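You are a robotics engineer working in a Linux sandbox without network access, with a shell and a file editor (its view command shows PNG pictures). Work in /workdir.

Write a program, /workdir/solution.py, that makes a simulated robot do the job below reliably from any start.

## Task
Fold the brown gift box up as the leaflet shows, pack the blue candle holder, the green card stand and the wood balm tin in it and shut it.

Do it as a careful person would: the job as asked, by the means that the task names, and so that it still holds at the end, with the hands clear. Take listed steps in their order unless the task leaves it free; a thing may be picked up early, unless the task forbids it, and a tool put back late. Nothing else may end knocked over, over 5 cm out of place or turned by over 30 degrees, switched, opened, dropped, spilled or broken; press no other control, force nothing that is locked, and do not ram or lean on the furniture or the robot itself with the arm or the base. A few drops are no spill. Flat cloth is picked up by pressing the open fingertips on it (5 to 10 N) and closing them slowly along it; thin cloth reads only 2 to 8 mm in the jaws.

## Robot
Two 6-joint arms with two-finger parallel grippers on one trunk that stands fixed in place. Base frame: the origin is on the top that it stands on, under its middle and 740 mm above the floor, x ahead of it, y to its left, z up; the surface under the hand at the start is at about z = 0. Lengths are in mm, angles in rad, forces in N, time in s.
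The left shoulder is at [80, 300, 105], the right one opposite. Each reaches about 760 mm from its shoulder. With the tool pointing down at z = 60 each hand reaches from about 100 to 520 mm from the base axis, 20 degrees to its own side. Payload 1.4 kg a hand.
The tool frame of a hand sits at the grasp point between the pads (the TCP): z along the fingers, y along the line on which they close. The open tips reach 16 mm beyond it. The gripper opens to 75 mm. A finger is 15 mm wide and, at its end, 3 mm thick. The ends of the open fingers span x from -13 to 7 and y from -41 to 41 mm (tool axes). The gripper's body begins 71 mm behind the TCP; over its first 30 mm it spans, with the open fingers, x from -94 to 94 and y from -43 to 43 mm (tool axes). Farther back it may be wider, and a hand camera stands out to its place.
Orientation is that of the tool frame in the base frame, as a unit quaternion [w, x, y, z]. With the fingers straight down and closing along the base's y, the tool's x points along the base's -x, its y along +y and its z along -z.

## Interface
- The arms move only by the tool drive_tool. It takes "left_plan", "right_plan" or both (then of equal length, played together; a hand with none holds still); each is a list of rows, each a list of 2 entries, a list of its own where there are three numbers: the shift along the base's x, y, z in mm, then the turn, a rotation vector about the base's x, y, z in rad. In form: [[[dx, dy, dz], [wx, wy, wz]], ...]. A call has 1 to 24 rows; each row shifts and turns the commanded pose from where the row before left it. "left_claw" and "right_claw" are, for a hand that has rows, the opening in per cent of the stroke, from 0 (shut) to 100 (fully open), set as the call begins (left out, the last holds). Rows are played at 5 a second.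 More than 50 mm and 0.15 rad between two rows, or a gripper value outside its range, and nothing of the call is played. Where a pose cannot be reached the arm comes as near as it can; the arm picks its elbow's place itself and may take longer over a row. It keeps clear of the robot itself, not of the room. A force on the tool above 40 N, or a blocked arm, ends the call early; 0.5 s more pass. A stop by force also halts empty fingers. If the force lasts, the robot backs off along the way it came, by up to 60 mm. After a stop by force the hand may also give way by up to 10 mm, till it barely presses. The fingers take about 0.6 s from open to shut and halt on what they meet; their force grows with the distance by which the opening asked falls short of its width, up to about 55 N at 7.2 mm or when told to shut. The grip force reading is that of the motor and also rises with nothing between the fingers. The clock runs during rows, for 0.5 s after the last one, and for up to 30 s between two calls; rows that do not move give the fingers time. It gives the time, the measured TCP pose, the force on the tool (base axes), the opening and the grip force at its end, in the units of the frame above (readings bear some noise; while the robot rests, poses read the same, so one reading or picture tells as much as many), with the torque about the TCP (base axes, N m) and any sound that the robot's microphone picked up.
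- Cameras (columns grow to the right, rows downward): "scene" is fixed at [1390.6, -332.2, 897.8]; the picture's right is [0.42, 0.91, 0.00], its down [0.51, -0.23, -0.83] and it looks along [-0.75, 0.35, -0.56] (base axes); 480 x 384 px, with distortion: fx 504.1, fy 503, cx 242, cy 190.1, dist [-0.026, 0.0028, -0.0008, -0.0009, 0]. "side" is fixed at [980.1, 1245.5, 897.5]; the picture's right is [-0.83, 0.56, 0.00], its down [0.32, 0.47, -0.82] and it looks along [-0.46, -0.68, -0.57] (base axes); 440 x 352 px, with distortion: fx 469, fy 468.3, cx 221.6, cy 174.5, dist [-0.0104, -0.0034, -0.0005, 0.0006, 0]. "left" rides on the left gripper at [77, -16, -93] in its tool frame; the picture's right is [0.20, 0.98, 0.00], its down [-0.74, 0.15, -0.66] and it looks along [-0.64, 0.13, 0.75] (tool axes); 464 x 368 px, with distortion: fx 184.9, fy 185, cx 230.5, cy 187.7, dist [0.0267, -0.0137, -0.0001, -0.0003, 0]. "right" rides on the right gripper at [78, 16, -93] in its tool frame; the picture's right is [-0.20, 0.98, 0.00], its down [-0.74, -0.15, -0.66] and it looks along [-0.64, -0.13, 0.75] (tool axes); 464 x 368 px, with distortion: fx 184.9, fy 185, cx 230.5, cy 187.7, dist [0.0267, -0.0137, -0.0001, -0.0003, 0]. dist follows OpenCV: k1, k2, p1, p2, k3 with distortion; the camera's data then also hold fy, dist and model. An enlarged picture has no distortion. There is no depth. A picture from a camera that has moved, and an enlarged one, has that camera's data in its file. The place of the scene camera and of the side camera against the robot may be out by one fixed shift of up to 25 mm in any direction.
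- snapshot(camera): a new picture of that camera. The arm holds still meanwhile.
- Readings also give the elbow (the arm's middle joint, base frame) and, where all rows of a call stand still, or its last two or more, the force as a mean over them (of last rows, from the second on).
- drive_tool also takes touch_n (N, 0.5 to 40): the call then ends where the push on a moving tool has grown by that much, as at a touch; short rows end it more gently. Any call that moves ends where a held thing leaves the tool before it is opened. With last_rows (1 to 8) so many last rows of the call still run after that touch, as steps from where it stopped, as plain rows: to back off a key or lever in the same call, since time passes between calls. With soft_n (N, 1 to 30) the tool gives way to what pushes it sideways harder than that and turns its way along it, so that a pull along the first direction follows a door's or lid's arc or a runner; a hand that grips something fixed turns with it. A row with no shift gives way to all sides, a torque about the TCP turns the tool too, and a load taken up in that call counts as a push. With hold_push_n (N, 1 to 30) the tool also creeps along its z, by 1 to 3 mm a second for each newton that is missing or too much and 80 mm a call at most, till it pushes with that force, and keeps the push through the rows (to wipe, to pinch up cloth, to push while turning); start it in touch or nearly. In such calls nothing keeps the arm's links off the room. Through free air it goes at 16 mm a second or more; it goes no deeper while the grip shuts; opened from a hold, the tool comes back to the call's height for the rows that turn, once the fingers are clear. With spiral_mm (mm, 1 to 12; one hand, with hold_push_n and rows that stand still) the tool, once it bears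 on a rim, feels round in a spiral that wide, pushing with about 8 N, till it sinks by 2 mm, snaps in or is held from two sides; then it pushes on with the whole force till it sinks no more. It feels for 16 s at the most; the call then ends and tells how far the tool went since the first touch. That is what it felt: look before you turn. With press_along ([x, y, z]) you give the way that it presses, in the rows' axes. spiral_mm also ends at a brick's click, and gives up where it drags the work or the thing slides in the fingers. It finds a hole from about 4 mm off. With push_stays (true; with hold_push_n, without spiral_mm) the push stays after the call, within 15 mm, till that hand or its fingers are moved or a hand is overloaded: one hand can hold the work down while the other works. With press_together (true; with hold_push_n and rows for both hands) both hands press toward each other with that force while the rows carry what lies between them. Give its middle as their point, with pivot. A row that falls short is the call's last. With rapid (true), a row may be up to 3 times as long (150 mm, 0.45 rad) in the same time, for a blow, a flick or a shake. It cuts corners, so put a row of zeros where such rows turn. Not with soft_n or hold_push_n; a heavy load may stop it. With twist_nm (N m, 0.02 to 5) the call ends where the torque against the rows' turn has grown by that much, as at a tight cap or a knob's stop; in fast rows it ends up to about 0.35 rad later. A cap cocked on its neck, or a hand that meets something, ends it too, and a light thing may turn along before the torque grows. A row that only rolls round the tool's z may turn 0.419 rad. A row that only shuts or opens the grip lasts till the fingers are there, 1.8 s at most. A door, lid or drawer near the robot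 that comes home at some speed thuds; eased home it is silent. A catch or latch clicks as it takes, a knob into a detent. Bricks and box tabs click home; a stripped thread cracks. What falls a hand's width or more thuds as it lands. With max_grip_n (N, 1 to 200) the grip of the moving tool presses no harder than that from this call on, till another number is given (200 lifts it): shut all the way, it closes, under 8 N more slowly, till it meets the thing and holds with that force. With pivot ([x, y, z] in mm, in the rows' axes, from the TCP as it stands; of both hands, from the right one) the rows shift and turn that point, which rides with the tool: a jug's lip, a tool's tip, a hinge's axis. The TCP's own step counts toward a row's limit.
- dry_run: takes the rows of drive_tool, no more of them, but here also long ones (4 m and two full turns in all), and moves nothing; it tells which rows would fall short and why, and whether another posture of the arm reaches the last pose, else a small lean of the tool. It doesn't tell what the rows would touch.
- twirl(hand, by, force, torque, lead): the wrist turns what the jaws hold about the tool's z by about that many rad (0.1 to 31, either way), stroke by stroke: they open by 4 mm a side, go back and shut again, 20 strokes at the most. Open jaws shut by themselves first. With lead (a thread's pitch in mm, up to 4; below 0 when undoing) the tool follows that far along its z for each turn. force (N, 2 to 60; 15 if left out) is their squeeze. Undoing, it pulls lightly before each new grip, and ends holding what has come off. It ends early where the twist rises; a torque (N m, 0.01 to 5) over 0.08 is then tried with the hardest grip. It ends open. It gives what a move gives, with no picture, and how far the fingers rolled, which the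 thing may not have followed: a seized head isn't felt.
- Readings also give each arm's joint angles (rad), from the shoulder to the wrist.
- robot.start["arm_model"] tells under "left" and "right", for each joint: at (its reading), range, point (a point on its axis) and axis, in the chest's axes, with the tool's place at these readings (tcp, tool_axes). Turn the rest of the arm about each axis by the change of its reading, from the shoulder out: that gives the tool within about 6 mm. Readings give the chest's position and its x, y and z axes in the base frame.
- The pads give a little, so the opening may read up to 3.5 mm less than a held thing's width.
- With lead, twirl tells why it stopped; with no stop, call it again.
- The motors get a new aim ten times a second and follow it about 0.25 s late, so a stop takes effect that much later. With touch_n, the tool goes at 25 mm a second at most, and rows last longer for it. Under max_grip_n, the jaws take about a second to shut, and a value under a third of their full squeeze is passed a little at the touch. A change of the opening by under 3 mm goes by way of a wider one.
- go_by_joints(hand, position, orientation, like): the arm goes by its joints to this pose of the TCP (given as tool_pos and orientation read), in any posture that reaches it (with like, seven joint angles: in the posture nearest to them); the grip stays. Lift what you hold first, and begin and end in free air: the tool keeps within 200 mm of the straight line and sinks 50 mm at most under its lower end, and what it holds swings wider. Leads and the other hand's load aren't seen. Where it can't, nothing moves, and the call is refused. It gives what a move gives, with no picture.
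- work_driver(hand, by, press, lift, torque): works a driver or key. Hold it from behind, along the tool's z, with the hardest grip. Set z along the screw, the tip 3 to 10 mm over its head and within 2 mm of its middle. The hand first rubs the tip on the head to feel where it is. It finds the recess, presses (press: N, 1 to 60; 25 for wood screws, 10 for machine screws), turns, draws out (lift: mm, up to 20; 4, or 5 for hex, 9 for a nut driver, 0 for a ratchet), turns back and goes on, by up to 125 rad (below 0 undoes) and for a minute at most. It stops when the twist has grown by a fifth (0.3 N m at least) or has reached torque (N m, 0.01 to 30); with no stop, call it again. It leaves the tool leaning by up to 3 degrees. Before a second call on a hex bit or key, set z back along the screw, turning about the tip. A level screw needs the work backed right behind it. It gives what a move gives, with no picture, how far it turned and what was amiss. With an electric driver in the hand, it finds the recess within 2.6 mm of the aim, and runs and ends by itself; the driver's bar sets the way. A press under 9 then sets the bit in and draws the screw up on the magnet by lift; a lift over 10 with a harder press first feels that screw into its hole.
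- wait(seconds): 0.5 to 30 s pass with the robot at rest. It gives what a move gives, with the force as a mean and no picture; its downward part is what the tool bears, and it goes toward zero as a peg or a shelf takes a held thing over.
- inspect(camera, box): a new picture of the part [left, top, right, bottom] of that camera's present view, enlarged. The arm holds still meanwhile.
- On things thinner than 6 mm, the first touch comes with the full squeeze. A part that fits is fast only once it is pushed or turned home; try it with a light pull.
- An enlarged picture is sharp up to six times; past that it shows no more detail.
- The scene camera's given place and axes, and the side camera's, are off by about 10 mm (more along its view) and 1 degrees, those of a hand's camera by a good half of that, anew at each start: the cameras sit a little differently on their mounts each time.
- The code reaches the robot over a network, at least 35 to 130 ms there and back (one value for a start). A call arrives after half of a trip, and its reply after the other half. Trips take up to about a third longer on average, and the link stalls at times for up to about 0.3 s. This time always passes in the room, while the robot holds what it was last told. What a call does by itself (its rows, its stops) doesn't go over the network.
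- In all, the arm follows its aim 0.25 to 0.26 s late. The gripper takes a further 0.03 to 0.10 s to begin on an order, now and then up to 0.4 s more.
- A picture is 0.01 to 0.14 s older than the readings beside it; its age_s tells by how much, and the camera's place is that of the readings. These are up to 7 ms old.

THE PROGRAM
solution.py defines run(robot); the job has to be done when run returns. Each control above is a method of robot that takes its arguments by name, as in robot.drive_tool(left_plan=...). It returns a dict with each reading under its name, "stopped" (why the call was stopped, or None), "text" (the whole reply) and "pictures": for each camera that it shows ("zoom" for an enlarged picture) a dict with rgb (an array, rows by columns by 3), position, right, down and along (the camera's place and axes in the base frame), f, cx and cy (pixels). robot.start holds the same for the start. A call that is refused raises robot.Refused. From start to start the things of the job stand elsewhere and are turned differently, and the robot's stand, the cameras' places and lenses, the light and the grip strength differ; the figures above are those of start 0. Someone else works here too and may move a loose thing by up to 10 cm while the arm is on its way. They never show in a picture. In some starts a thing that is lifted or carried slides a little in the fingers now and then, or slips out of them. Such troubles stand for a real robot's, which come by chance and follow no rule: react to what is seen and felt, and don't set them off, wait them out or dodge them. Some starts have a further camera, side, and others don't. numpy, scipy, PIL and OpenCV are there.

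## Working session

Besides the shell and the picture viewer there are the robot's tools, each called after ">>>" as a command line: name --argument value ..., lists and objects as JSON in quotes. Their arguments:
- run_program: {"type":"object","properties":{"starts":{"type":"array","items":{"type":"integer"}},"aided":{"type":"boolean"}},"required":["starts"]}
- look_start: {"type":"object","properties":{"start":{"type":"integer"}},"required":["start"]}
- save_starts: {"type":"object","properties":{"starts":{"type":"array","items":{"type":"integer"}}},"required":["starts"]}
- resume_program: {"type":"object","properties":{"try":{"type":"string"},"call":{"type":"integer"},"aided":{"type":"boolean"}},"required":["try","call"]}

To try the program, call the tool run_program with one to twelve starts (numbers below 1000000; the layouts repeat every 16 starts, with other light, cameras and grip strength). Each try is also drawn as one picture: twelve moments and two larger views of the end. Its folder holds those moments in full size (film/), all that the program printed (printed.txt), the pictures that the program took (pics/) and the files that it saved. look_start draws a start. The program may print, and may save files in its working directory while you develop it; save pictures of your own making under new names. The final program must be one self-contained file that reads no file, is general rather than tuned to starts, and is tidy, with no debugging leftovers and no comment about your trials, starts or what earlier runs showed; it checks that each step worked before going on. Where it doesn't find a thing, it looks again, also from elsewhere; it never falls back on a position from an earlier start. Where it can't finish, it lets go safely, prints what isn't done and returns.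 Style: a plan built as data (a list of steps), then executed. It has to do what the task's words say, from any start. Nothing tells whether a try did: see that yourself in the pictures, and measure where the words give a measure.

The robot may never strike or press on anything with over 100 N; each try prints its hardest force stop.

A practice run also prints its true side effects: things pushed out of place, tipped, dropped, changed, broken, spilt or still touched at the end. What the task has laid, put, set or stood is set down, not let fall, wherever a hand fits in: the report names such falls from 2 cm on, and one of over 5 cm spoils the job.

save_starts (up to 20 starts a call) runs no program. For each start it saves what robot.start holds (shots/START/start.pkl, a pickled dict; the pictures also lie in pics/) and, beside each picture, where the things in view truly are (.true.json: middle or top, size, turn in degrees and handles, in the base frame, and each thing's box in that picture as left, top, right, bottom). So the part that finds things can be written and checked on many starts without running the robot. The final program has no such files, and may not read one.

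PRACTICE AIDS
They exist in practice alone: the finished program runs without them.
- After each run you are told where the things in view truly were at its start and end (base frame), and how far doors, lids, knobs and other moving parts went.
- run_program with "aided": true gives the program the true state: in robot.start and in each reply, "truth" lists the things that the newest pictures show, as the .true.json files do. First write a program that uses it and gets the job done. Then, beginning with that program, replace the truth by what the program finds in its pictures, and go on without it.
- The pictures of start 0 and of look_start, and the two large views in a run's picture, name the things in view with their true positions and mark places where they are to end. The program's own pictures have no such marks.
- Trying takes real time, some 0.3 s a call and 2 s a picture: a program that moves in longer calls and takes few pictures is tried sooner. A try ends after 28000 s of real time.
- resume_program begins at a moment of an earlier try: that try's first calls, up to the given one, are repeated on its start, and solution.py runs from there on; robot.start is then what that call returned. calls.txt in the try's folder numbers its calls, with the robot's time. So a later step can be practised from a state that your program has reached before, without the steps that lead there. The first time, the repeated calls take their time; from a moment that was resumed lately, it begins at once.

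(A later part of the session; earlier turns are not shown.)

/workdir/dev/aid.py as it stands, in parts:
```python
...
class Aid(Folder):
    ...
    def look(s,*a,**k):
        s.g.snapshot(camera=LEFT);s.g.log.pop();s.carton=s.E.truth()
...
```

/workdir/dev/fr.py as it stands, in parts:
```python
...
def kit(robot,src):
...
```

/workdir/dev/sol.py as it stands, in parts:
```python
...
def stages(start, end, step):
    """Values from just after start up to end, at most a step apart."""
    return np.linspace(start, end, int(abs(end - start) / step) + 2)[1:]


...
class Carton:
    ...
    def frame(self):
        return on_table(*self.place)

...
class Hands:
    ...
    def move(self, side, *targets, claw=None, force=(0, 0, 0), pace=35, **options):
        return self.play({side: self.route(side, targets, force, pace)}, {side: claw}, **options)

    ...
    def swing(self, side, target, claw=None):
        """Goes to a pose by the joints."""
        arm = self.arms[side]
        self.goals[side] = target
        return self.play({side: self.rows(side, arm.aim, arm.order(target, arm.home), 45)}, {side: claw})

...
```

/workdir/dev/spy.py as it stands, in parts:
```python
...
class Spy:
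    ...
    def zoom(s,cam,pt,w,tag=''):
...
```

```bash
cd /workdir; cat src/40_move.py src/60_fold.py; cat dev/aid.py dev/fr.py dev/exp.py; cat o
```

```text
# ---------------------------------------------------------------- moving

class Hands:
    """Moves the two arms to true poses."""

    def __init__(self, robot):
        self.robot = robot
        self.arms = {side: Arm(robot.start, side) for side in (LEFT, RIGHT)}
        self.goals = {side: arm.true_tool() for side, arm in self.arms.items()}

    def take(self, reply):
        for arm in self.arms.values():
            arm.take(reply)
        return reply

    def wait(self, seconds=0.5):
        return self.take(self.robot.wait(seconds=seconds))

    def play(self, paths, claws=None, **options):
        """Plays lists of motor angles, a row each; tells whether all were played."""
        count = max(len(path) for path in paths.values())
        for first in range(0, count, 24):
            call = dict(options)
            for side, path in paths.items():
                arm = self.arms[side]
                part = [arm.aim] + (path + [path[-1]] * count)[first:min(first + 24, count)]
                tools = [arm.forward(joints) for joints in part]
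                call[side + "_plan"] = [difference(a, b).reshape(2, 3).tolist() for a, b in zip(tools, tools[1:])]
                if claws and claws.get(side) is not None:
                    call[side + "_claw"] = min(100.0, claws[side] / 0.75)
                arm.aim = part[-1]
            reply = self.take(self.robot.drive_tool(**call))
            if reply["stopped"] or "out of reach" in reply["text"]:
                for side in self.arms if reply["stopped"] else paths:
                    self.arms[side].aim = self.arms[side].joints
                    self.goals[side] = self.arms[side].true_tool()
                return False
        return True

    def rows(self, side, start, end, pace):
        """Motor angles from one posture to another, in rows of at most so many mm."""
        arm, count = self.arms[side], 1
        while True:
            path = [start + (end - start) * i / count for i in range(count + 1)]
            tools = [arm.forward(joints) for joints in path]
            steps = np.array([difference(a, b) for a, b in zip(tools, tools[1:])]).reshape(-1, 2, 3)
            excess = (np.linalg.norm(steps, axis=2) / [pace, 0.145]).max()
            if excess <= 1:
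                return path[1:]
            count = int(count * excess) + 1

    def route(self, side, targets, force=(0, 0, 0), pace=35, strain=0):
        """Rows along straight lines through poses, each alone or paired with the force to exert there."""
        arm, path = self.arms[side], [self.arms[side].aim]
        for target in targets:
            target, push = target if isinstance(target, tuple) else (target, force)
            step = difference(self.goals[side], target)
            count = int(max(np.linalg.norm(step[:3]) / (0.9 * pace), np.linalg.norm(step[3:]) / 0.13)) + 1
            for i in range(1, count + 1):
                joints = arm.order(advance(self.goals[side], step * i / count), path[-1], push) + strain
                path += self.rows(side, path[-1], joints, pace)
            self.goals[side] = target
        return path[1:]

    def move(self, side, *targets, claw=None, force=(0, 0, 0), pace=35, **options):
        return self.play({side: self.route(side, targets, force, pace)}, {side: claw}, **options)

    def strive(self, side, *targets, claw=None, pace=12, **options):
        """Moves on against a load, allowing for what the joints now give under it."""
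        arm = self.arms[side]
        strain = np.clip(arm.aim - arm.joints, -MOST_TORQUE / STIFFNESS, MOST_TORQUE / STIFFNESS)
        return self.play({side: self.route(side, targets, pace=pace, strain=strain)}, {side: claw}, **options)

    def swing(self, side, target, claw=None):
        """Goes to a pose by the joints."""
        arm = self.arms[side]
        self.goals[side] = target
        return self.play({side: self.rows(side, arm.aim, arm.order(target, arm.home), 45)}, {side: claw})

    def claw(self, side, opening, **options):
        return self.play({side: [self.arms[side].aim] * 2}, {side: opening}, **options)


# ---------------------------------------------------------------- folding

def tips(crease, angle, out, off=0, roll=90, pitch=0):
    """The tool in line with a panel folded by an angle, its tips so far out from the crease."""
    return (crease @ turn(Y, 90 - angle) @ shift(off, 0, out) @ turn(X, pitch) @ turn(Z, roll)
            @ shift(z=TIP) @ DOWN)


def depth(name):
    """How far a panel reaches out from its crease."""
    _, point, outward, outline = PANELS[name]
    return ((np.array(outline) - point) @ outward).max()


class Folder:
    def pick(self, side, choices, poses):
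        """The first choice whose poses the arm reaches with ease, or else the best one."""
        return max(choices, key=lambda choice: min(10, *map(self.hands.arms[side].room, poses(*choice))))

    def raise_flap(self, name, alongs, lean=56, span=None):
        """Pinches a flat flap between its crease and its edge, and leans it up."""
        hands, span, down = self.hands, span or depth(name), (0, 0, -18)

        def at(angle, opening, out=0):
            return tips(crease @ shift(-2, along, CARD / 2), 90 + angle, out, opening / 2, roll)

        crease = self.carton.crease(name, 0)
        along, roll = self.pick(LEFT, [(a, r) for a in alongs for r in (90, -90)], lambda a, r: [
            tips(crease @ shift(y=a), angle, 0, span / 2, r) for angle in (87, 90 + lean)])
        hands.swing(LEFT, at(-2.5, span + 10, 62), claw=span + 10)
        hands.move(LEFT, at(-2.5, span + 10, 4), pace=20)
        hands.move(LEFT, at(-2.5, span + 10), force=down, pace=4)
        hands.move(LEFT, *[at(-2.5, span + 2)] * 3, force=down, claw=0, max_grip_n=18)
        self.note("grip")
        hands.move(LEFT, *[at(angle, span) for angle in stages(0, lean, 5)], force=down)
        self.note("lean")
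        held = hands.arms[LEFT].opening > span - 12
        hands.move(LEFT, *[at(angle, span) for angle in stages(lean, 25, 7)], force=down)
        hands.move(LEFT, at(25, span, 3), claw=span + 14, max_grip_n=200)
        hands.move(LEFT, at(20, span, 25), at(0, span, 62))
        return held

    def seize_flap(self, name, alongs, grip=22):
        """Takes a raised flap between the jaws and stands it upright; gives the place along the crease."""
        hands, out = self.hands, depth(name) - grip
        crease, rest = self.carton.crease(name, 0), self.carton.folds[name]
        angle, pitch, along, roll = self.pick(
            LEFT, [(t, p, a, r) for t in np.maximum(rest, (45, 52, 60)) for p in (0, 10, -10, 20, -20)
                   for a in alongs for r in (90, -90)],
            lambda t, p, a, r: [tips(crease @ shift(y=a), k, out + 10, 5, r, p) for k in (t, 145)])
        crease = crease @ shift(y=along)
        gap = depth(name) * sin(angle - rest)
        hands.swing(LEFT, tips(crease, angle, depth(name) + 12, gap / 2, roll, pitch), claw=24 + gap)
        hands.move(LEFT, tips(crease, angle, max(out, (4 + (gap + 13) * cos(angle)) / sin(angle)), gap / 2 - 2, roll, pitch), pace=10)
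        self.note("in")
        hands.move(LEFT, tips(crease, angle, out, 0, roll, pitch), claw=0, max_grip_n=200)
        hands.wait()
        tool = inverse(crease) @ hands.arms[LEFT].true_tool()
        moved = tool[:3, 1] @ tool[:3, 3] / tool[0, 1]
        self.carton.place[:2] += moved * crease[:2, 0]
        crease = crease @ shift(moved)
        tip = carry(tool, TIP * Z) - moved * X
        out = np.hypot(tip[0], tip[2])
        self.note(f"seized {angle} p{pitch} a{along} r{roll} moved {moved:.0f} out {out:.0f}")
        hands.move(LEFT, *[tips(crease, t, out, 0, roll, pitch) for t in stages(angle, 90, 7)], force=(0, 0, -2))
        out += max(0, hands.arms[LEFT].force[2] - 6) / 3.5
        hands.move(LEFT, tips(crease, 90, out, 0, roll, pitch))
        return along, out, roll, pitch

    def overbend(self, name, hold, goal=150, back=80):
        along, out, roll, pitch = hold
        hands, crease = self.hands, self.carton.crease(name, 0) @ shift(y=along)
        hands.move(LEFT, *[tips(crease, t, out, 0, roll, pitch) for t in stages(90, goal, 7)], force=(0, 0, -5))
        self.note("over")
        hands.move(LEFT, *[tips(crease, t, out, 0, roll, pitch) for t in stages(goal, back, 7)], force=(0, 0, -2))
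        hands.claw(LEFT, 26)
        hands.move(LEFT, tips(crease, back, 62, 0, roll, pitch))

    def slide(self, side, *places):
        """Slides the carton, which this hand holds, along the table."""
        grasp = inverse(self.carton.frame) @ self.hands.goals[side]
        for place in places:
            change = place - self.carton.place
            parts = stages(0, 1, 1 / (1e-6 + np.abs(change / [12, 12, 4]).max()))
            self.hands.move(side, *[on_table(*self.carton.place + part * change) @ grasp for part in parts])
            self.carton.place = np.array(place, float)

    def prong(self, u, v, z, tilt=52, opening=40, roll=90):
        """The right tool as it comes from the front, its lower fingertip at a place on the carton."""
        return (self.carton.frame @ shift(u, v, z) @ turn(Y, tilt) @ shift(-opening / 2 - 3, 0, TIP)
                @ turn(Z, roll) @ DOWN)

    def press_side(self, name):
        """Presses a side far over with the fingertips, so that it springs back to upright."""
        hands, crease = self.hands, self.carton.crease(name, 0) @ shift(y=-25 * PANELS[name][2][1])

        def on(angle, roll):
            return tips(crease @ turn(Y, -angle) @ shift(43, 0, -CARD / 2) @ turn(Y, angle), 90, 0, 3, roll)

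        def push(angle):
            return crease[:3, :3] @ [-np.interp(angle, (60, 110, 160), (0, 3, 5)), 0,
                                     -np.interp(angle, (90, 130, 140, 160), (0, 4, 10, 22))]

        roll, = self.pick(LEFT, [(90,), (-90,)], lambda r: [on(60, r), on(160, r)])
        hands.swing(LEFT, shift(z=40) @ on(45, roll), claw=0)
        hands.move(LEFT, on(45, roll))
        hands.move(LEFT, *[(on(angle, roll), push(angle)) for angle in [*stages(60, 130, 8), *stages(130, 160, 4)]])
        self.note("pressed")
        hands.move(LEFT, *[(on(angle, roll), push(angle) / 2) for angle in stages(160, 75, 8)])
        hands.move(LEFT, shift(z=30) @ on(70, roll))

    def turn_ear(self, name, goal=155):
        """Takes an ear by its upper edge and turns it in about its crease."""
        hands, carton, side = self.hands, self.carton, PANELS[name][0]
        end, sign = PANELS[name][2][0], PANELS[side][2][1]

        def at(angle, lean, flip, up=0, off=0):
            ear = carton.panel(side, lean) @ turn(-end * Y, angle, np.array([78.4 * end, 0, CARD / 2]))
            return ear @ pose([end * (78.4 + (34 if flip < 0 else 46)), sign * (86.5 + 28 + TIP + up), CARD / 2 - off],
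                              squared_up([flip * end * X, flip * end * sign * Z, -sign * Y]))

        lean = (carton.folds[side] + 90) / 2
        rest, flip = self.pick(LEFT, [(max(a, carton.folds[name]), f) for a in (0, 10, 20, 30) for f in (-1, 1)],
                               lambda a, f: [at(k, 90, f) for k in (a, 90, goal)])
        gap = depth(name) * sin(rest - carton.folds[name])
        hands.swing(LEFT, at(rest, lean, flip, 38, gap / 2), claw=28 + gap)
        hands.move(LEFT, at(rest, lean, flip, 0, gap / 2), pace=15)
        hands.move(LEFT, *[at(rest, 91, flip)] * 2, claw=0, max_grip_n=200)
        self.note(f"has {name} {flip}")
        hands.move(LEFT, *[at(angle, 91, flip) for angle in stages(rest, goal, 7)])
        self.note("turned")
        hands.move(LEFT, *[at(angle, 91, flip) for angle in stages(goal, 90, 7)])
        hands.claw(LEFT, 24)
        hands.move(LEFT, at(90, 91, flip, 45))


from exp import *
class Aid(Folder):
    def __init__(s,robot,src=None):
        s.E=Exp(robot);s.g=s.E.g;H=s.hands=s.E.H;s.aims=[]
        if src and os.path.exists(f'/workdir/runs/{src}/aims.pkl'):
            t,a=[e for e in pickle.load(open(f'/workdir/runs/{src}/aims.pkl','rb')) if e[0]<s.g.last['t']-.4][-1]
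            for h in a: H.arms[h].aim,H.goals[h]=a[h]
            for e in pickle.load(open(f'/workdir/runs/{src}/log.pkl','rb'))[1:]:
                if e[2].get('t',0)<s.g.last['t']-.4: old=e[4]
            s.g.folds={**old,**s.g.folds}
        play=H.play
        def logged(*a,**k):
            r=play(*a,**k);s.aims.append((s.g.last['t'],{h:(H.arms[h].aim,H.goals[h]) for h in H.arms}));pickle.dump(s.aims,open('aims.pkl','wb'));return r
        H.play=logged;s.look()
    def look(s,*a,**k):
        s.g.snapshot(camera=LEFT);s.g.log.pop();s.carton=s.E.truth()
    def note(s,tag,h=LEFT,cam=None,names=None):
        s.g.tag=tag;s.g.snapshot(camera=cam or h);F=s.carton.frame;A=s.hands.arms[h];g=s.g
        tip=lambda T:carry(inverse(F)@T,16*Z);i=lambda v:' '.join('%.0f'%x for x in v)
        ch={k:v for k,v in sorted(g.folds.items()) if abs(v-s.__dict__.setdefault('shown',{}).get(k,0))>1.5};s.shown.update(ch)
        g.p(f"{tag} t{g.last['t']:.0f} {h[0]} lag {i(tip(A.true_tool())-tip(s.hands.goals[h]))} F {i(F[:3,:3].T@A.force)} o{A.opening:.0f} | {i(g.place)} t{g.tilt}",' '.join(f"{k.replace('front ear','fe').replace('back ear','be')}={v:.0f}" for k,v in ch.items()))
    def zoom(s,p=(0,0,20),w=330,cams=('scene','side')):
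        for c in cams: s.g.zoom(c,carry(s.carton.frame,p),w,s.g.tag)

def guarded(f):
    def run(robot):
        try: f(robot)
        except Exception:
            import traceback;Spy.me.p(traceback.format_exc()[-700:])
        Spy.me.save()
    return run
from aid import *
def hem(f,t,i):
    k=Carton((0,0,0));k.folds.update(front=f,top=t,inner=i);return k.crease('inner')
def kit(robot,src):
    J=Aid(robot,src);H=J.hands;P=J.prong
    def N(t,h=RIGHT): J.note(t,h,RIGHT)
    def L(u,z,l=20,v=0,w=0): return tips(J.carton.frame@shift(u,v,z),90+l,0,w/2)
    def R(u,z,tilt): return P(u,-35,z,tilt,0,-90)
    def U(f,t,i,tilt=55,s=28):
        u,_,z=carry(hem(f,t,i),(s,0,-1.5));return R(u+3*cos(tilt),z-3*sin(tilt),tilt)
    def push(d,F): return J.carton.frame[:3,:3]@[-F*sin(d),0,F*cos(d)]
    return J,H,R,N,L,U,push
from sol import *
from spy import Spy
from draw import draw
import pickle,os,glob
def key(start): return '/workdir/cal/%d_%d.pkl'%tuple(np.round(np.array(start['pictures']['scene']['position'][:2])))
def make_cal(d):
    log=pickle.load(open(d+'/log.pkl','rb'));A={h:Arm(log[0][1],h) for h in(LEFT,RIGHT)};V=[]
    for h,r,last,place,f in log[1:]: A[h].take(last);V.append(HandView(r['pictures'][h],A[h]))
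    c=Carton(place);c=calibrate(list(A.values()),[Match(v,c,camera=(12,.04)) for v in V],c)
    pickle.dump(({h:vars(a) for h,a in A.items()},c.frame@inverse(on_table(*place))),open(key(log[0][1]),'wb'))
def held(arm,p,out,side,roll):
    b=arm.points[0]; az=np.degrees(np.arctan2(p[1]-b[1],p[0]-b[0]))
    return shift(*p)@turn(Z,az)@turn(Y,-out)@turn(X,side)@turn(Z,roll)@DOWN
class Exp:
    def __init__(s,robot):
        g=s.g=Spy(robot); r=robot.snapshot(camera='scene'); g.note(r); A,s.G=pickle.load(open(key(r),'rb'))
        H=s.H=Hands.__new__(Hands); H.robot=g; H.arms={}
        for h in A: H.arms[h]=Arm.__new__(Arm); vars(H.arms[h]).update(A[h])
        H.wait()
        for a in H.arms.values(): a.aim=a.joints
        H.goals={h:a.true_tool() for h,a in H.arms.items()}
    def truth(s):
        F=s.G@on_table(*s.g.place); c=Carton([F[0,3],F[1,3],np.degrees(np.arctan2(F[1,0],F[0,0]))]); c.folds.update(s.g.folds); return c
    def st(s,tag,h,F=None,snap=False,names=None):
        if snap: s.g.tag=tag; s.g.snapshot(camera=h if snap is True else snap)
        T=s.H.arms[h].true_tool(); e=difference(s.H.goals[h],T)[:3]
        s.g.st(f'{tag} lag{(e if F is None else F[:3,:3].T@e).round()}',h,names)
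if __name__=='__main__':
    os.makedirs('/workdir/cal',exist_ok=True)
    for d in glob.glob('/workdir/runs/017*'): make_cal(d)
def arms(n=5):
    st=pickle.load(open(f'/workdir/shots/{n}/start.pkl','rb'));return {h:Arm(st,h) for h in(LEFT,RIGHT)}
#!/bin/bash
cd /workdir; n=$(ls -d runs/* | tail -1 | cut -c6-8); for d in runs/${n}_*; do echo "== $d"; cat $d/out.txt; tail -5 $d/printed.txt; done; [ $# -gt 0 ] && python3 dev/mont.py - "$@"; true
```

>>> resume_program --try "042_start5" --call 210 --aided true

```text
start 5: the program ran to its end; ended at 285 s after 43 calls; force stops 0; side effects: carton inner is still touched; picture: runs/043_start5/film.png
truly, at the start (base frame, mm): brown gift box middle [338.0, 247.0, 2.0], turned 113.0 degrees; blue candle holder middle [324.0, -17.0, 14.0], turned 84.0 degrees; brown gift box inside top [336.0, 246.0, 3.0], turned 113.0 degrees; green card stand middle [409.0, -26.0, 14.0], turned 84.0 degrees; wood balm tin middle [494.0, -34.0, 14.0], turned 84.0 degrees; folded green t-shirt middle [455.0, -245.0, 31.0], turned 91.0 degrees; brown gift box front wall middle [436.0, 288.0, 2.0], turned to -0.0 degrees (shut 90.0, open 0.0); folded green t-shirt middle [445.0, -249.0, 10.0], turned 89.0 degrees; brown gift box wall top middle [462.0, 299.0, 2.0], turned to -0.0 degrees (shut 90.0, open 0.0); brown gift box inner wall middle [487.0, 309.0, 2.0], turned to 0.0 degrees (shut 90.0, open 0.0); brown gift box right front ear middle [394.0, 391.0, 2.0], turned to -0.0 degrees (shut 90.0, open 0.0); brown gift box right side middle [295.0, 349.0, 2.0], turned to 0.0 degrees (shut 90.0, open 0.0); brown gift box left front ear middle [480.0, 186.0, 2.0], turned to -0.0 degrees (shut 90.0, open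 0.0); brown gift box left side middle [381.0, 144.0, 2.0], turned to 0.0 degrees (shut 90.0, open 0.0); blue t-shirt middle [208.0, -283.0, 31.0], its own corners (two of the hem, then the upper outer ends) [[285.0, -276.0, 1.0], [213.0, -286.0, 1.0], [157.0, -182.0, 1.0], [262.0, -358.0, 1.0]], the middle of its top edge [123.0, -259.0, 5.0], 20% lying open; brown gift box back wall middle [240.0, 205.0, 2.0], turned to -0.0 degrees (shut 90.0, open 0.0)
truly, at the end (base frame, mm): brown gift box middle [385.0, 355.0, 3.0], turned -17.0 degrees; blue candle holder middle [324.0, -17.0, 14.0], turned 84.0 degrees; brown gift box inside top [386.0, 356.0, 4.0], turned -17.0 degrees; green card stand middle [409.0, -26.0, 14.0], turned 84.0 degrees; wood balm tin middle [494.0, -34.0, 14.0], turned 84.0 degrees; brown gift box inner wall middle [353.0, 246.0, 76.0], turned to 1.0 degrees (shut 90.0, open 0.0); brown gift box wall top middle [354.0, 251.0, 49.0], turned to 20.9 degrees (shut 90.0, open 0.0); brown gift box front wall middle [358.0, 264.0, 25.0], turned to 57.0 degrees (shut 90.0, open 0.0); brown gift box right front ear middle [423.0, 256.0, 35.0], turned to 79.0 degrees (shut 90.0, open 0.0); brown gift box left front ear middle [302.0, 294.0, 33.0], turned to 81.7 degrees (shut 90.0, open 0.0); brown gift box right side middle [474.0, 329.0, 27.0], turned to 75.5 degrees (shut 90.0, open 0.0); brown gift box left side middle [299.0, 381.0, 27.0], turned to 80.7 degrees (shut 90.0, open 0.0); brown gift box right back ear middle [473.0, 417.0, 32.0], turned to 76.6 degrees (shut 90.0, open 0.0); brown gift box left back ear middle [348.0, 454.0, 30.0], turned to 78.4 degrees (shut 90.0, open 0.0); brown gift box back wall middle [416.0, 457.0, 2.0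], turned to 0.9 degrees (shut 90.0, open 0.0); grey order tray middle [409.0, -26.0, 6.0], turned 84.0 degrees
truly, parts that move: brown gift box front wall turns from 90 (shut) to 0 (open) degrees: -0 at the start, -0.5 to 92.5 on the way, 57 at the end; brown gift box wall top turns from 90 (shut) to 0 (open) degrees: -0 at the start, -0.1 to 54.7 on the way, 20.9 at the end; brown gift box inner wall turns from 90 (shut) to 0 (open) degrees: 0 at the start, -7.2 to 12.7 on the way, 1 at the end; brown gift box right front ear turns from 90 (shut) to 0 (open) degrees: -0 at the start, -0 to 106.4 on the way, 79 at the end; brown gift box right side turns from 90 (shut) to 0 (open) degrees: 0 at the start, 0 to 88.4 on the way, 75.5 at the end; brown gift box left front ear turns from 90 (shut) to 0 (open) degrees: -0 at the start, -0 to 107.2 on the way, 81.7 at the end; brown gift box left side turns from 90 (shut) to 0 (open) degrees: 0 at the start, 0 to 87.7 on the way, 80.7 at the end; brown gift box back wall turns from 90 (shut) to 0 (open) degrees: -0 at the start, -1.8 to 0.9 on the way, 0.9 at the end
```

```bash
cd /workdir; ./o; cat dev/mont.py; cat dev/spy.py
```

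```text
== runs/043_start5
pinned t250 r lag 4 -1 -4 F 1 -1 0 o0 | 371 331 -105 t0 be+=79 be-=79 front=4 fe+=79 fe-=78 side+=86 side-=88 top=2
88 t255 r lag 2 1 0 F 3 0 1 o0 | 372 335 -105 t0 front=85 fe+=89 fe-=89 inner=6 side+=82 side-=82 top=7
143 t257 r lag 1 0 0 F 6 0 4 o0 | 372 335 -105 t0 front=92 fe+=106 fe-=107 inner=12 top=31
unpinned t258 r lag -0 0 1 F 5 -1 4 o0 | 373 337 -105 t0 fe+=104 fe-=104 inner=10 top=29
ears t264 l lag 1 1 -4 F -0 -0 2 o74 | 373 338 -105 t0 be+=77
177 t266 r lag -5 2 10 F -0 -1 7 o0 | 375 343 -105 t0 fe+=101 fe-=101 top=50
off ears t266 r lag -5 2 9 F 1 -0 7 o0 | 375 343 -105 t0 
took t272 l lag -4 3 -2 F -0 0 2 o56 | 384 333 -116 t0 fe+=99 fe-=99 inner=12 top=55
alone t274 l lag -3 3 -2 F -1 1 1 o56 | 392 355 -114 t0 front=63 fe+=84 fe-=84 inner=2 top=31
25 t276 l lag 3 3 -1 F -1 2 1 o56 | 392 355 -114 t0 front=54 fe+=82 fe-=82 top=30
40 t276 l lag 3 3 0 F -1 2 0 o45 | 393 358 -113 t0 
52 t278 l lag 2 2 1 F -0 1 0 o36 | 394 361 -113 t0 
64 t278 l lag 1 3 2 F -0 -1 2 o27 | 392 359 -112 t0 front=57 top=32
76 t280 l lag -2 3 4 F -1 1 10 o19 | 386 354 -109 t1 front=68 fe+=84 fe-=85 side+=79
shut t282 l lag -13 4 9 F -4 -0 16 o6 | 382 352 -108 t6 back=-2 front=90 fe+=89 fe-=90 inner=-4 side+=76 top=2
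off t284 l lag 1 3 -0 F 0 -1 -1 o30 | 385 355 -107 t1 back=1 front=57 fe+=79 fe-=82 inner=1 top=21
real 104
import sys,pickle,glob,cv2,numpy as np
def last(): return sorted(glob.glob('/workdir/runs/*'))[-1]
def mont(ims,cols=4,out='/workdir/pics/m0.png',sc=1):
    w,h=int(480*sc),int(384*sc)
    W=np.zeros((h*((len(ims)-1)//cols+1),w*min(cols,len(ims)),3),np.uint8)
    for i,(t,m) in enumerate(ims):
        m=cv2.resize(np.ascontiguousarray(m),(w,h),interpolation=cv2.INTER_AREA if sc<1 else cv2.INTER_CUBIC); cv2.putText(m,str(t),(4,16),0,0.5,(255,255,0),1)
        W[(i//cols)*h:(i//cols+1)*h,(i%cols)*w:(i%cols+1)*w]=m
    cv2.imwrite(out,W[...,::-1])
if __name__=='__main__':
    d=last() if len(sys.argv)<2 or sys.argv[1]=='-' else glob.glob('/workdir/runs/'+sys.argv[1]+'_*')[0]
    log=pickle.load(open(d+'/log.pkl','rb'))[1:]
    ims=[(f'{i} {e[0]}',list(e[1]['pictures'].values())[0]['rgb']) for i,e in enumerate(log)]
    if len(sys.argv)>2: ims=eval('ims['+sys.argv[2]+']') if ':' in sys.argv[2] else [ims[i] for i in eval('['+sys.argv[2]+']')]
    mont(ims,int(sys.argv[3]) if len(sys.argv)>3 else 4,sc=float(sys.argv[4]) if len(sys.argv)>4 else 1)
"""development wrapper: logs calls, keeps pictures"""
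import pickle,numpy as np,time
SH={'right side':'side+','left side':'side-','front wall':'front','wall top':'top','inner wall':'inner','back wall':'back','lid':'lid','lid flap':'flap','right front ear':'front ear+','left front ear':'front ear-','right back ear':'back ear+','left back ear':'back ear-','right lid wing':'wing+','left lid wing':'wing-'}
np.set_printoptions(precision=1,suppress=True,linewidth=220)
class Spy:
    def __init__(s,robot):
        Spy.me=s; s.r=robot; s.start=robot.start; s.Refused=robot.Refused; s.log=[('start',robot.start)]; s.f=open('out.txt','w'); s.tag=''; s.nbad=0; s.maxbad=5; s.last=robot.start
        s.folds={}; s.place=None; s.tilt=0; s.things={}; s.note(robot.start); s.t0=time.time()
    def p(s,*a): print(*a,file=s.f,flush=True)
    def note(s,r):
        s.fresh=set()
        for t in r.get('truth') or []:
            s.things[t['name']]=t
            if 'moves' in t and t['name'][15:] in SH: s.folds[SH[t['name'][15:]]]=t['now']; s.fresh.add(SH[t['name'][15:]])
            if t['name']=='brown gift box': s.place=np.array([*t['centre'][:2],t['yaw']-90]); s.tilt=t['tilt']; s.z=t['centre'][2]
    def __getattr__(s,n):
        def f(**k):
            r=getattr(s.r,n)(**k); s.note(r)
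            if r.get('pictures'): s.log.append((s.tag,r,s.last,None if s.place is None else s.place.copy(),dict(s.folds)))
            if 't' in r: s.last=r
            bad=[l[:150] for l in r['text'].split('\n') if ('out of reach' in l or 'stopped' in l or 'sound' in l or 'heard' in l or 'click' in l) and 'as was asked' not in l]
            if bad:
                s.p('  !!',r.get('t'),[b.replace('out of reach, approached as far as the arm can','').replace('(the readings are from after the stop); the commanded pose is now the','') for b in bad]); s.nbad+=1
                if s.nbad>s.maxbad: s.save(); raise SystemError('too many')
            return r
        return f
    def st(s,tag,h=None,names=None):
        r=s.last; o=f"{tag} t={r['t']}"
        for k in ([h] if h else ['left','right']): o+=' '+k[0].upper()+' F %.0f %.0f %.0f'%tuple(r[k+'_contact_force'])+' o%.1f'%r[k+'_opening']
        s.p(o,'|',s.place,s.tilt,' '.join(f"{k.replace('front ear','fe').replace('back ear','be')}={v:.0f}"+('' if k in s.fresh else '?') for k,v in sorted(s.folds.items()) if (abs(v)>1.5 if names is None else k in names)))
    def zoom(s,cam,pt,w,tag=''):
        if not hasattr(s,'cams') or callable(s.cams): s.cams={}
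        if cam not in s.cams:
            try: s.cams[cam]=s.r.snapshot(camera=cam)['pictures'][cam]
            except s.Refused: return
        c=s.cams[cam]
        d=np.array(pt)-c['position'];z=d@c['along'];x=c['cx']+c['f']*(d@c['right'])/z;y=c['cy']+c['f']*(d@c['down'])/z
        H,W=c['rgb'].shape[:2]; a=min(w*c['f']/z/2,W/2-1);b=a*H/W
        x=np.clip(x,a,W-a);y=np.clip(y,b,H-b); s.tag=tag
        return s.inspect(camera=cam,box=[int(round(v)) for v in(x-a,y-b,x+a,y+b)])
    def save(s): pickle.dump(s.log,open('log.pkl','wb')); s.p('real',round(time.time()-s.t0))
```

```bash
cd /workdir; python3 dev/mont.py - 1:13 4 1
```

```text
(no output)
```

View /workdir/pics/m0.png

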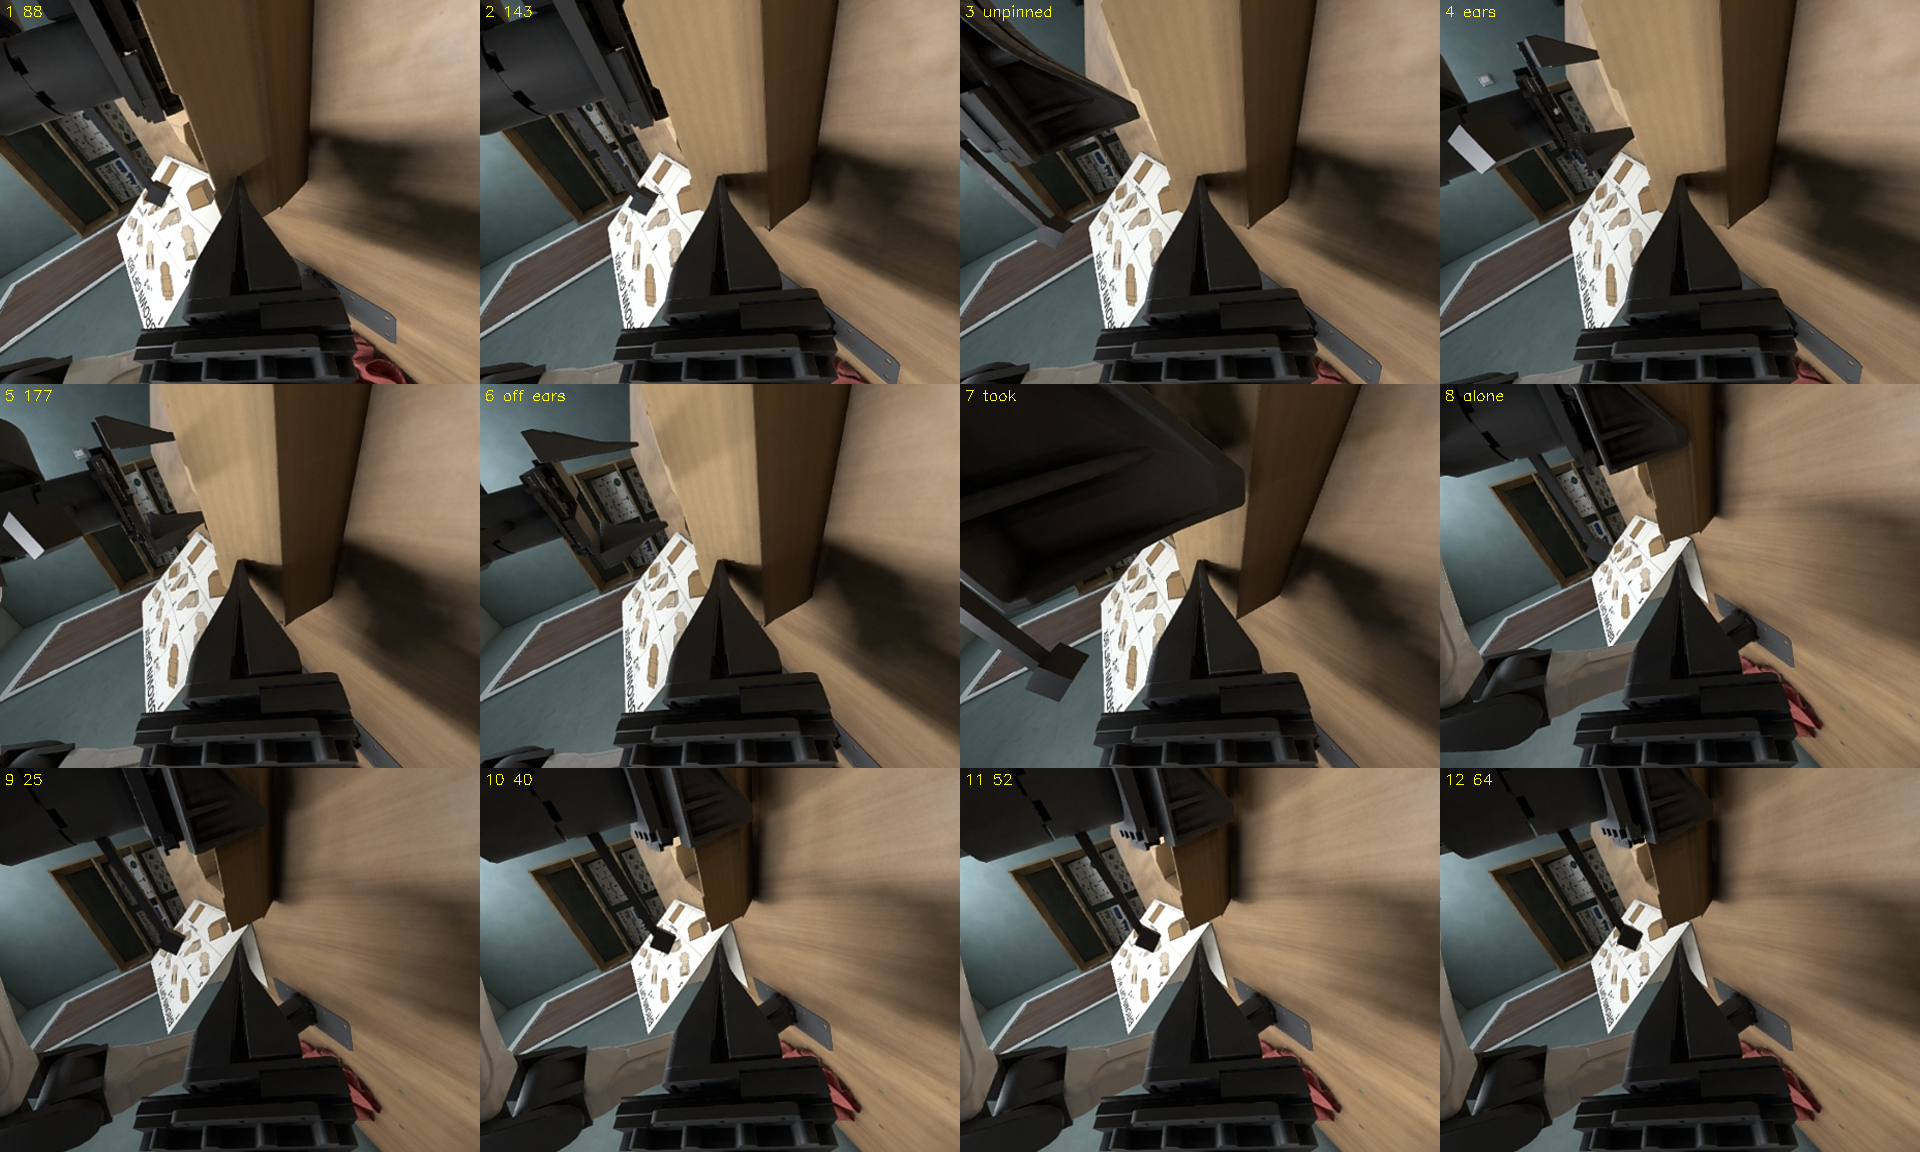

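View /workdir/runs/043_start5/film.png

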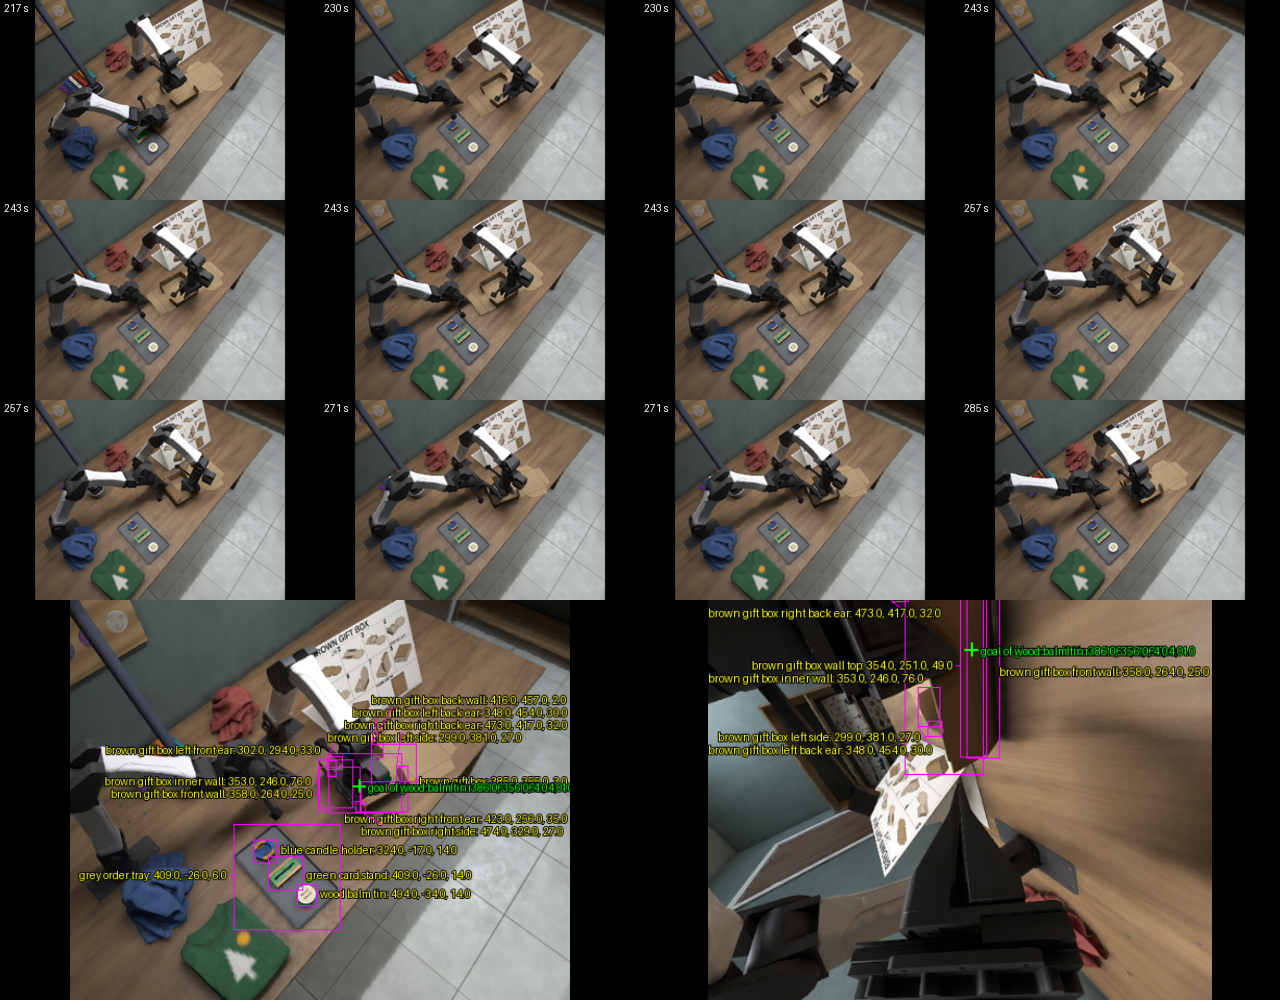

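```bash
cd /workdir
cat > solution.py <<'E'
import sys; sys.path.insert(0,'/workdir/dev')
from fr import *
@guarded
def run(robot):
    J,H,R,N0,L,U,push=kit(robot,'042_start5')
    def N(t,h=RIGHT): J.g.tag=t;J.zoom((50,0,30),260,('side',));N0(t,h);J.g.log.pop()
    H.swing(LEFT,L(-30,70),claw=0);H.move(LEFT,L(-30,9));H.move(LEFT,L(-30,4),force=J.carton.frame[:3,:3]@(2,0,-22),pace=4);J.look();N('pinned')
    H.move(RIGHT,*[(U(f,7,7,50),push(f+14,1.5)) for f in stages(0,88,10)],pace=12);J.look();N('88')
    H.move(RIGHT,(U(91,22,12),push(140,4)),(U(91,42,10),push(165,5)),pace=8);N('143')
    H.move(RIGHT,(U(90,60,10,55),push(175,6)),pace=8);N('160')
    H.move(RIGHT,(U(89,78,10,55),push(180,7)),pace=8);N('177')
    H.move(RIGHT,(U(89,82,20,55),push(185,9)),pace=8);N('190')
    H.move(RIGHT,(U(89,82,35,50),push(195,12)),pace=8);N('205')
E
```

```text
(no output)
```

>>> resume_program --try "042_start5" --call 210 --aided true

```text
start 5: the program ran to its end; ended at 263 s after 29 calls; force stops 0; side effects: carton is still touched; carton inner is still touched; picture: runs/044_start5/film.png
truly, at the start (base frame, mm): brown gift box middle [338.0, 247.0, 2.0], turned 113.0 degrees; blue candle holder middle [324.0, -17.0, 14.0], turned 84.0 degrees; brown gift box inside top [336.0, 246.0, 3.0], turned 113.0 degrees; green card stand middle [409.0, -26.0, 14.0], turned 84.0 degrees; wood balm tin middle [494.0, -34.0, 14.0], turned 84.0 degrees; folded green t-shirt middle [455.0, -245.0, 31.0], turned 91.0 degrees; brown gift box front wall middle [436.0, 288.0, 2.0], turned to -0.0 degrees (shut 90.0, open 0.0); folded green t-shirt middle [445.0, -249.0, 10.0], turned 89.0 degrees; brown gift box wall top middle [462.0, 299.0, 2.0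], turned to -0.0 degrees (shut 90.0, open 0.0); brown gift box inner wall middle [487.0, 309.0, 2.0], turned to 0.0 degrees (shut 90.0, open 0.0); brown gift box right front ear middle [394.0, 391.0, 2.0], turned to -0.0 degrees (shut 90.0, open 0.0); brown gift box right side middle [295.0, 349.0, 2.0], turned to 0.0 degrees (shut 90.0, open 0.0); brown gift box left front ear middle [480.0, 186.0, 2.0], turned to -0.0 degrees (shut 90.0, open 0.0); brown gift box left side middle [381.0, 144.0, 2.0], turned to 0.0 degrees (shut 90.0, open 0.0); blue t-shirt middle [208.0, -283.0, 31.0], its own corners (two of the hem, then the upper outer ends) [[285.0, -276.0, 1.0], [213.0, -286.0, 1.0], [157.0, -182.0, 1.0], [262.0, -358.0, 1.0]], the middle of its top edge [123.0, -259.0, 5.0], 20% lying open; brown gift box back wall middle [240.0, 205.0, 2.0], turned to -0.0 degrees (shut 90.0, open 0.0)
truly, at the end (base frame, mm): brown gift box middle [371.0, 331.0, 1.0], turned -15.0 degrees; blue candle holder middle [324.0, -17.0, 14.0], turned 84.0 degrees; brown gift box inside top [372.0, 333.0, 3.0], turned -15.0 degrees; green card stand middle [409.0, -26.0, 14.0], turned 84.0 degrees; wood balm tin middle [494.0, -34.0, 14.0], turned 84.0 degrees; brown gift box inner wall middle [358.0, 281.0, 51.0], turned to 58.2 degrees (shut 90.0, open 0.0); brown gift box wall top middle [351.0, 256.0, 53.0], turned to 40.5 degrees (shut 90.0, open 0.0); brown gift box left front ear middle [294.0, 278.0, 29.0], turned to 102.7 degrees (shut 90.0, open 0.0); brown gift box front wall middle [351.0, 253.0, 26.0], turned to 91.8 degrees (shut 90.0, open 0.0); brown gift box back wall middle [398.0, 434.0, 1.0], turned to 0.2 degrees (shut 90.0, open 0.0); brown gift box right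 back ear middle [453.0, 396.0, 29.0], turned to 78.6 degrees (shut 90.0, open 0.0); brown gift box left back ear middle [332.0, 428.0, 29.0], turned to 79.4 degrees (shut 90.0, open 0.0); brown gift box left side middle [285.0, 354.0, 26.0], turned to 83.2 degrees (shut 90.0, open 0.0); brown gift box right side middle [458.0, 309.0, 26.0], turned to 83.1 degrees (shut 90.0, open 0.0); brown gift box right front ear middle [412.0, 246.0, 29.0], turned to 102.2 degrees (shut 90.0, open 0.0); brown gift box lid middle [424.0, 532.0, 2.0], turned to -0.2 degrees (shut 90.0, open 0.0)
truly, parts that move: brown gift box front wall turns from 90 (shut) to 0 (open) degrees: -0 at the start, -0 to 92.5 on the way, 91.8 at the end; brown gift box wall top turns from 90 (shut) to 0 (open) degrees: -0 at the start, -0 to 57.2 on the way, 40.5 at the end; brown gift box inner wall turns from 90 (shut) to 0 (open) degrees: 0 at the start, 0 to 58.2 on the way, 58.2 at the end; brown gift box right front ear turns from 90 (shut) to 0 (open) degrees: -0 at the start, -0 to 106.3 on the way, 102.2 at the end; brown gift box right side turns from 90 (shut) to 0 (open) degrees: 0 at the start, 0 to 85.8 on the way, 83.1 at the end; brown gift box left front ear turns from 90 (shut) to 0 (open) degrees: -0 at the start, -0 to 107.1 on the way, 102.7 at the end; brown gift box left side turns from 90 (shut) to 0 (open) degrees: 0 at the start, 0 to 87.5 on the way, 83.2 at the end; brown gift box back wall turns from 90 (shut) to 0 (open) degrees: -0 at the start, -0 to 0.5 on the way, 0.2 at the end
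```

```bash
cd /workdir; ./o : 4 1
```

```text
== runs/044_start5
pinned t250 r lag 4 -1 -4 F 2 0 0 o0 | 371 331 -105 t0 be+=79 be-=79 front=4 fe+=79 fe-=78 side+=86 side-=88 top=2
88 t255 r lag 3 2 -0 F 6 1 -2 o0 | 371 331 -105 t0 front=86 fe+=89 fe-=89 inner=7 side+=82 side-=82 top=9
143 t258 r lag 2 -0 -6 F 6 1 5 o0 | 371 331 -105 t0 front=92 fe+=106 fe-=107 inner=13 top=41
160 t259 r lag 3 -0 -6 F 8 -1 8 o0 | 371 331 -105 t0 fe+=105 fe-=105 top=57
177 t260 r lag -2 2 1 F 5 -1 10 o0 | 371 331 -105 t0 inner=29 top=53
190 t262 r lag -3 1 1 F 4 -1 13 o0 | 371 331 -105 t0 inner=43 top=48
205 t263 r lag -4 3 1 F 6 -1 19 o0 | 371 331 -105 t0 fe+=102 fe-=103 inner=58 top=40
real 42
```

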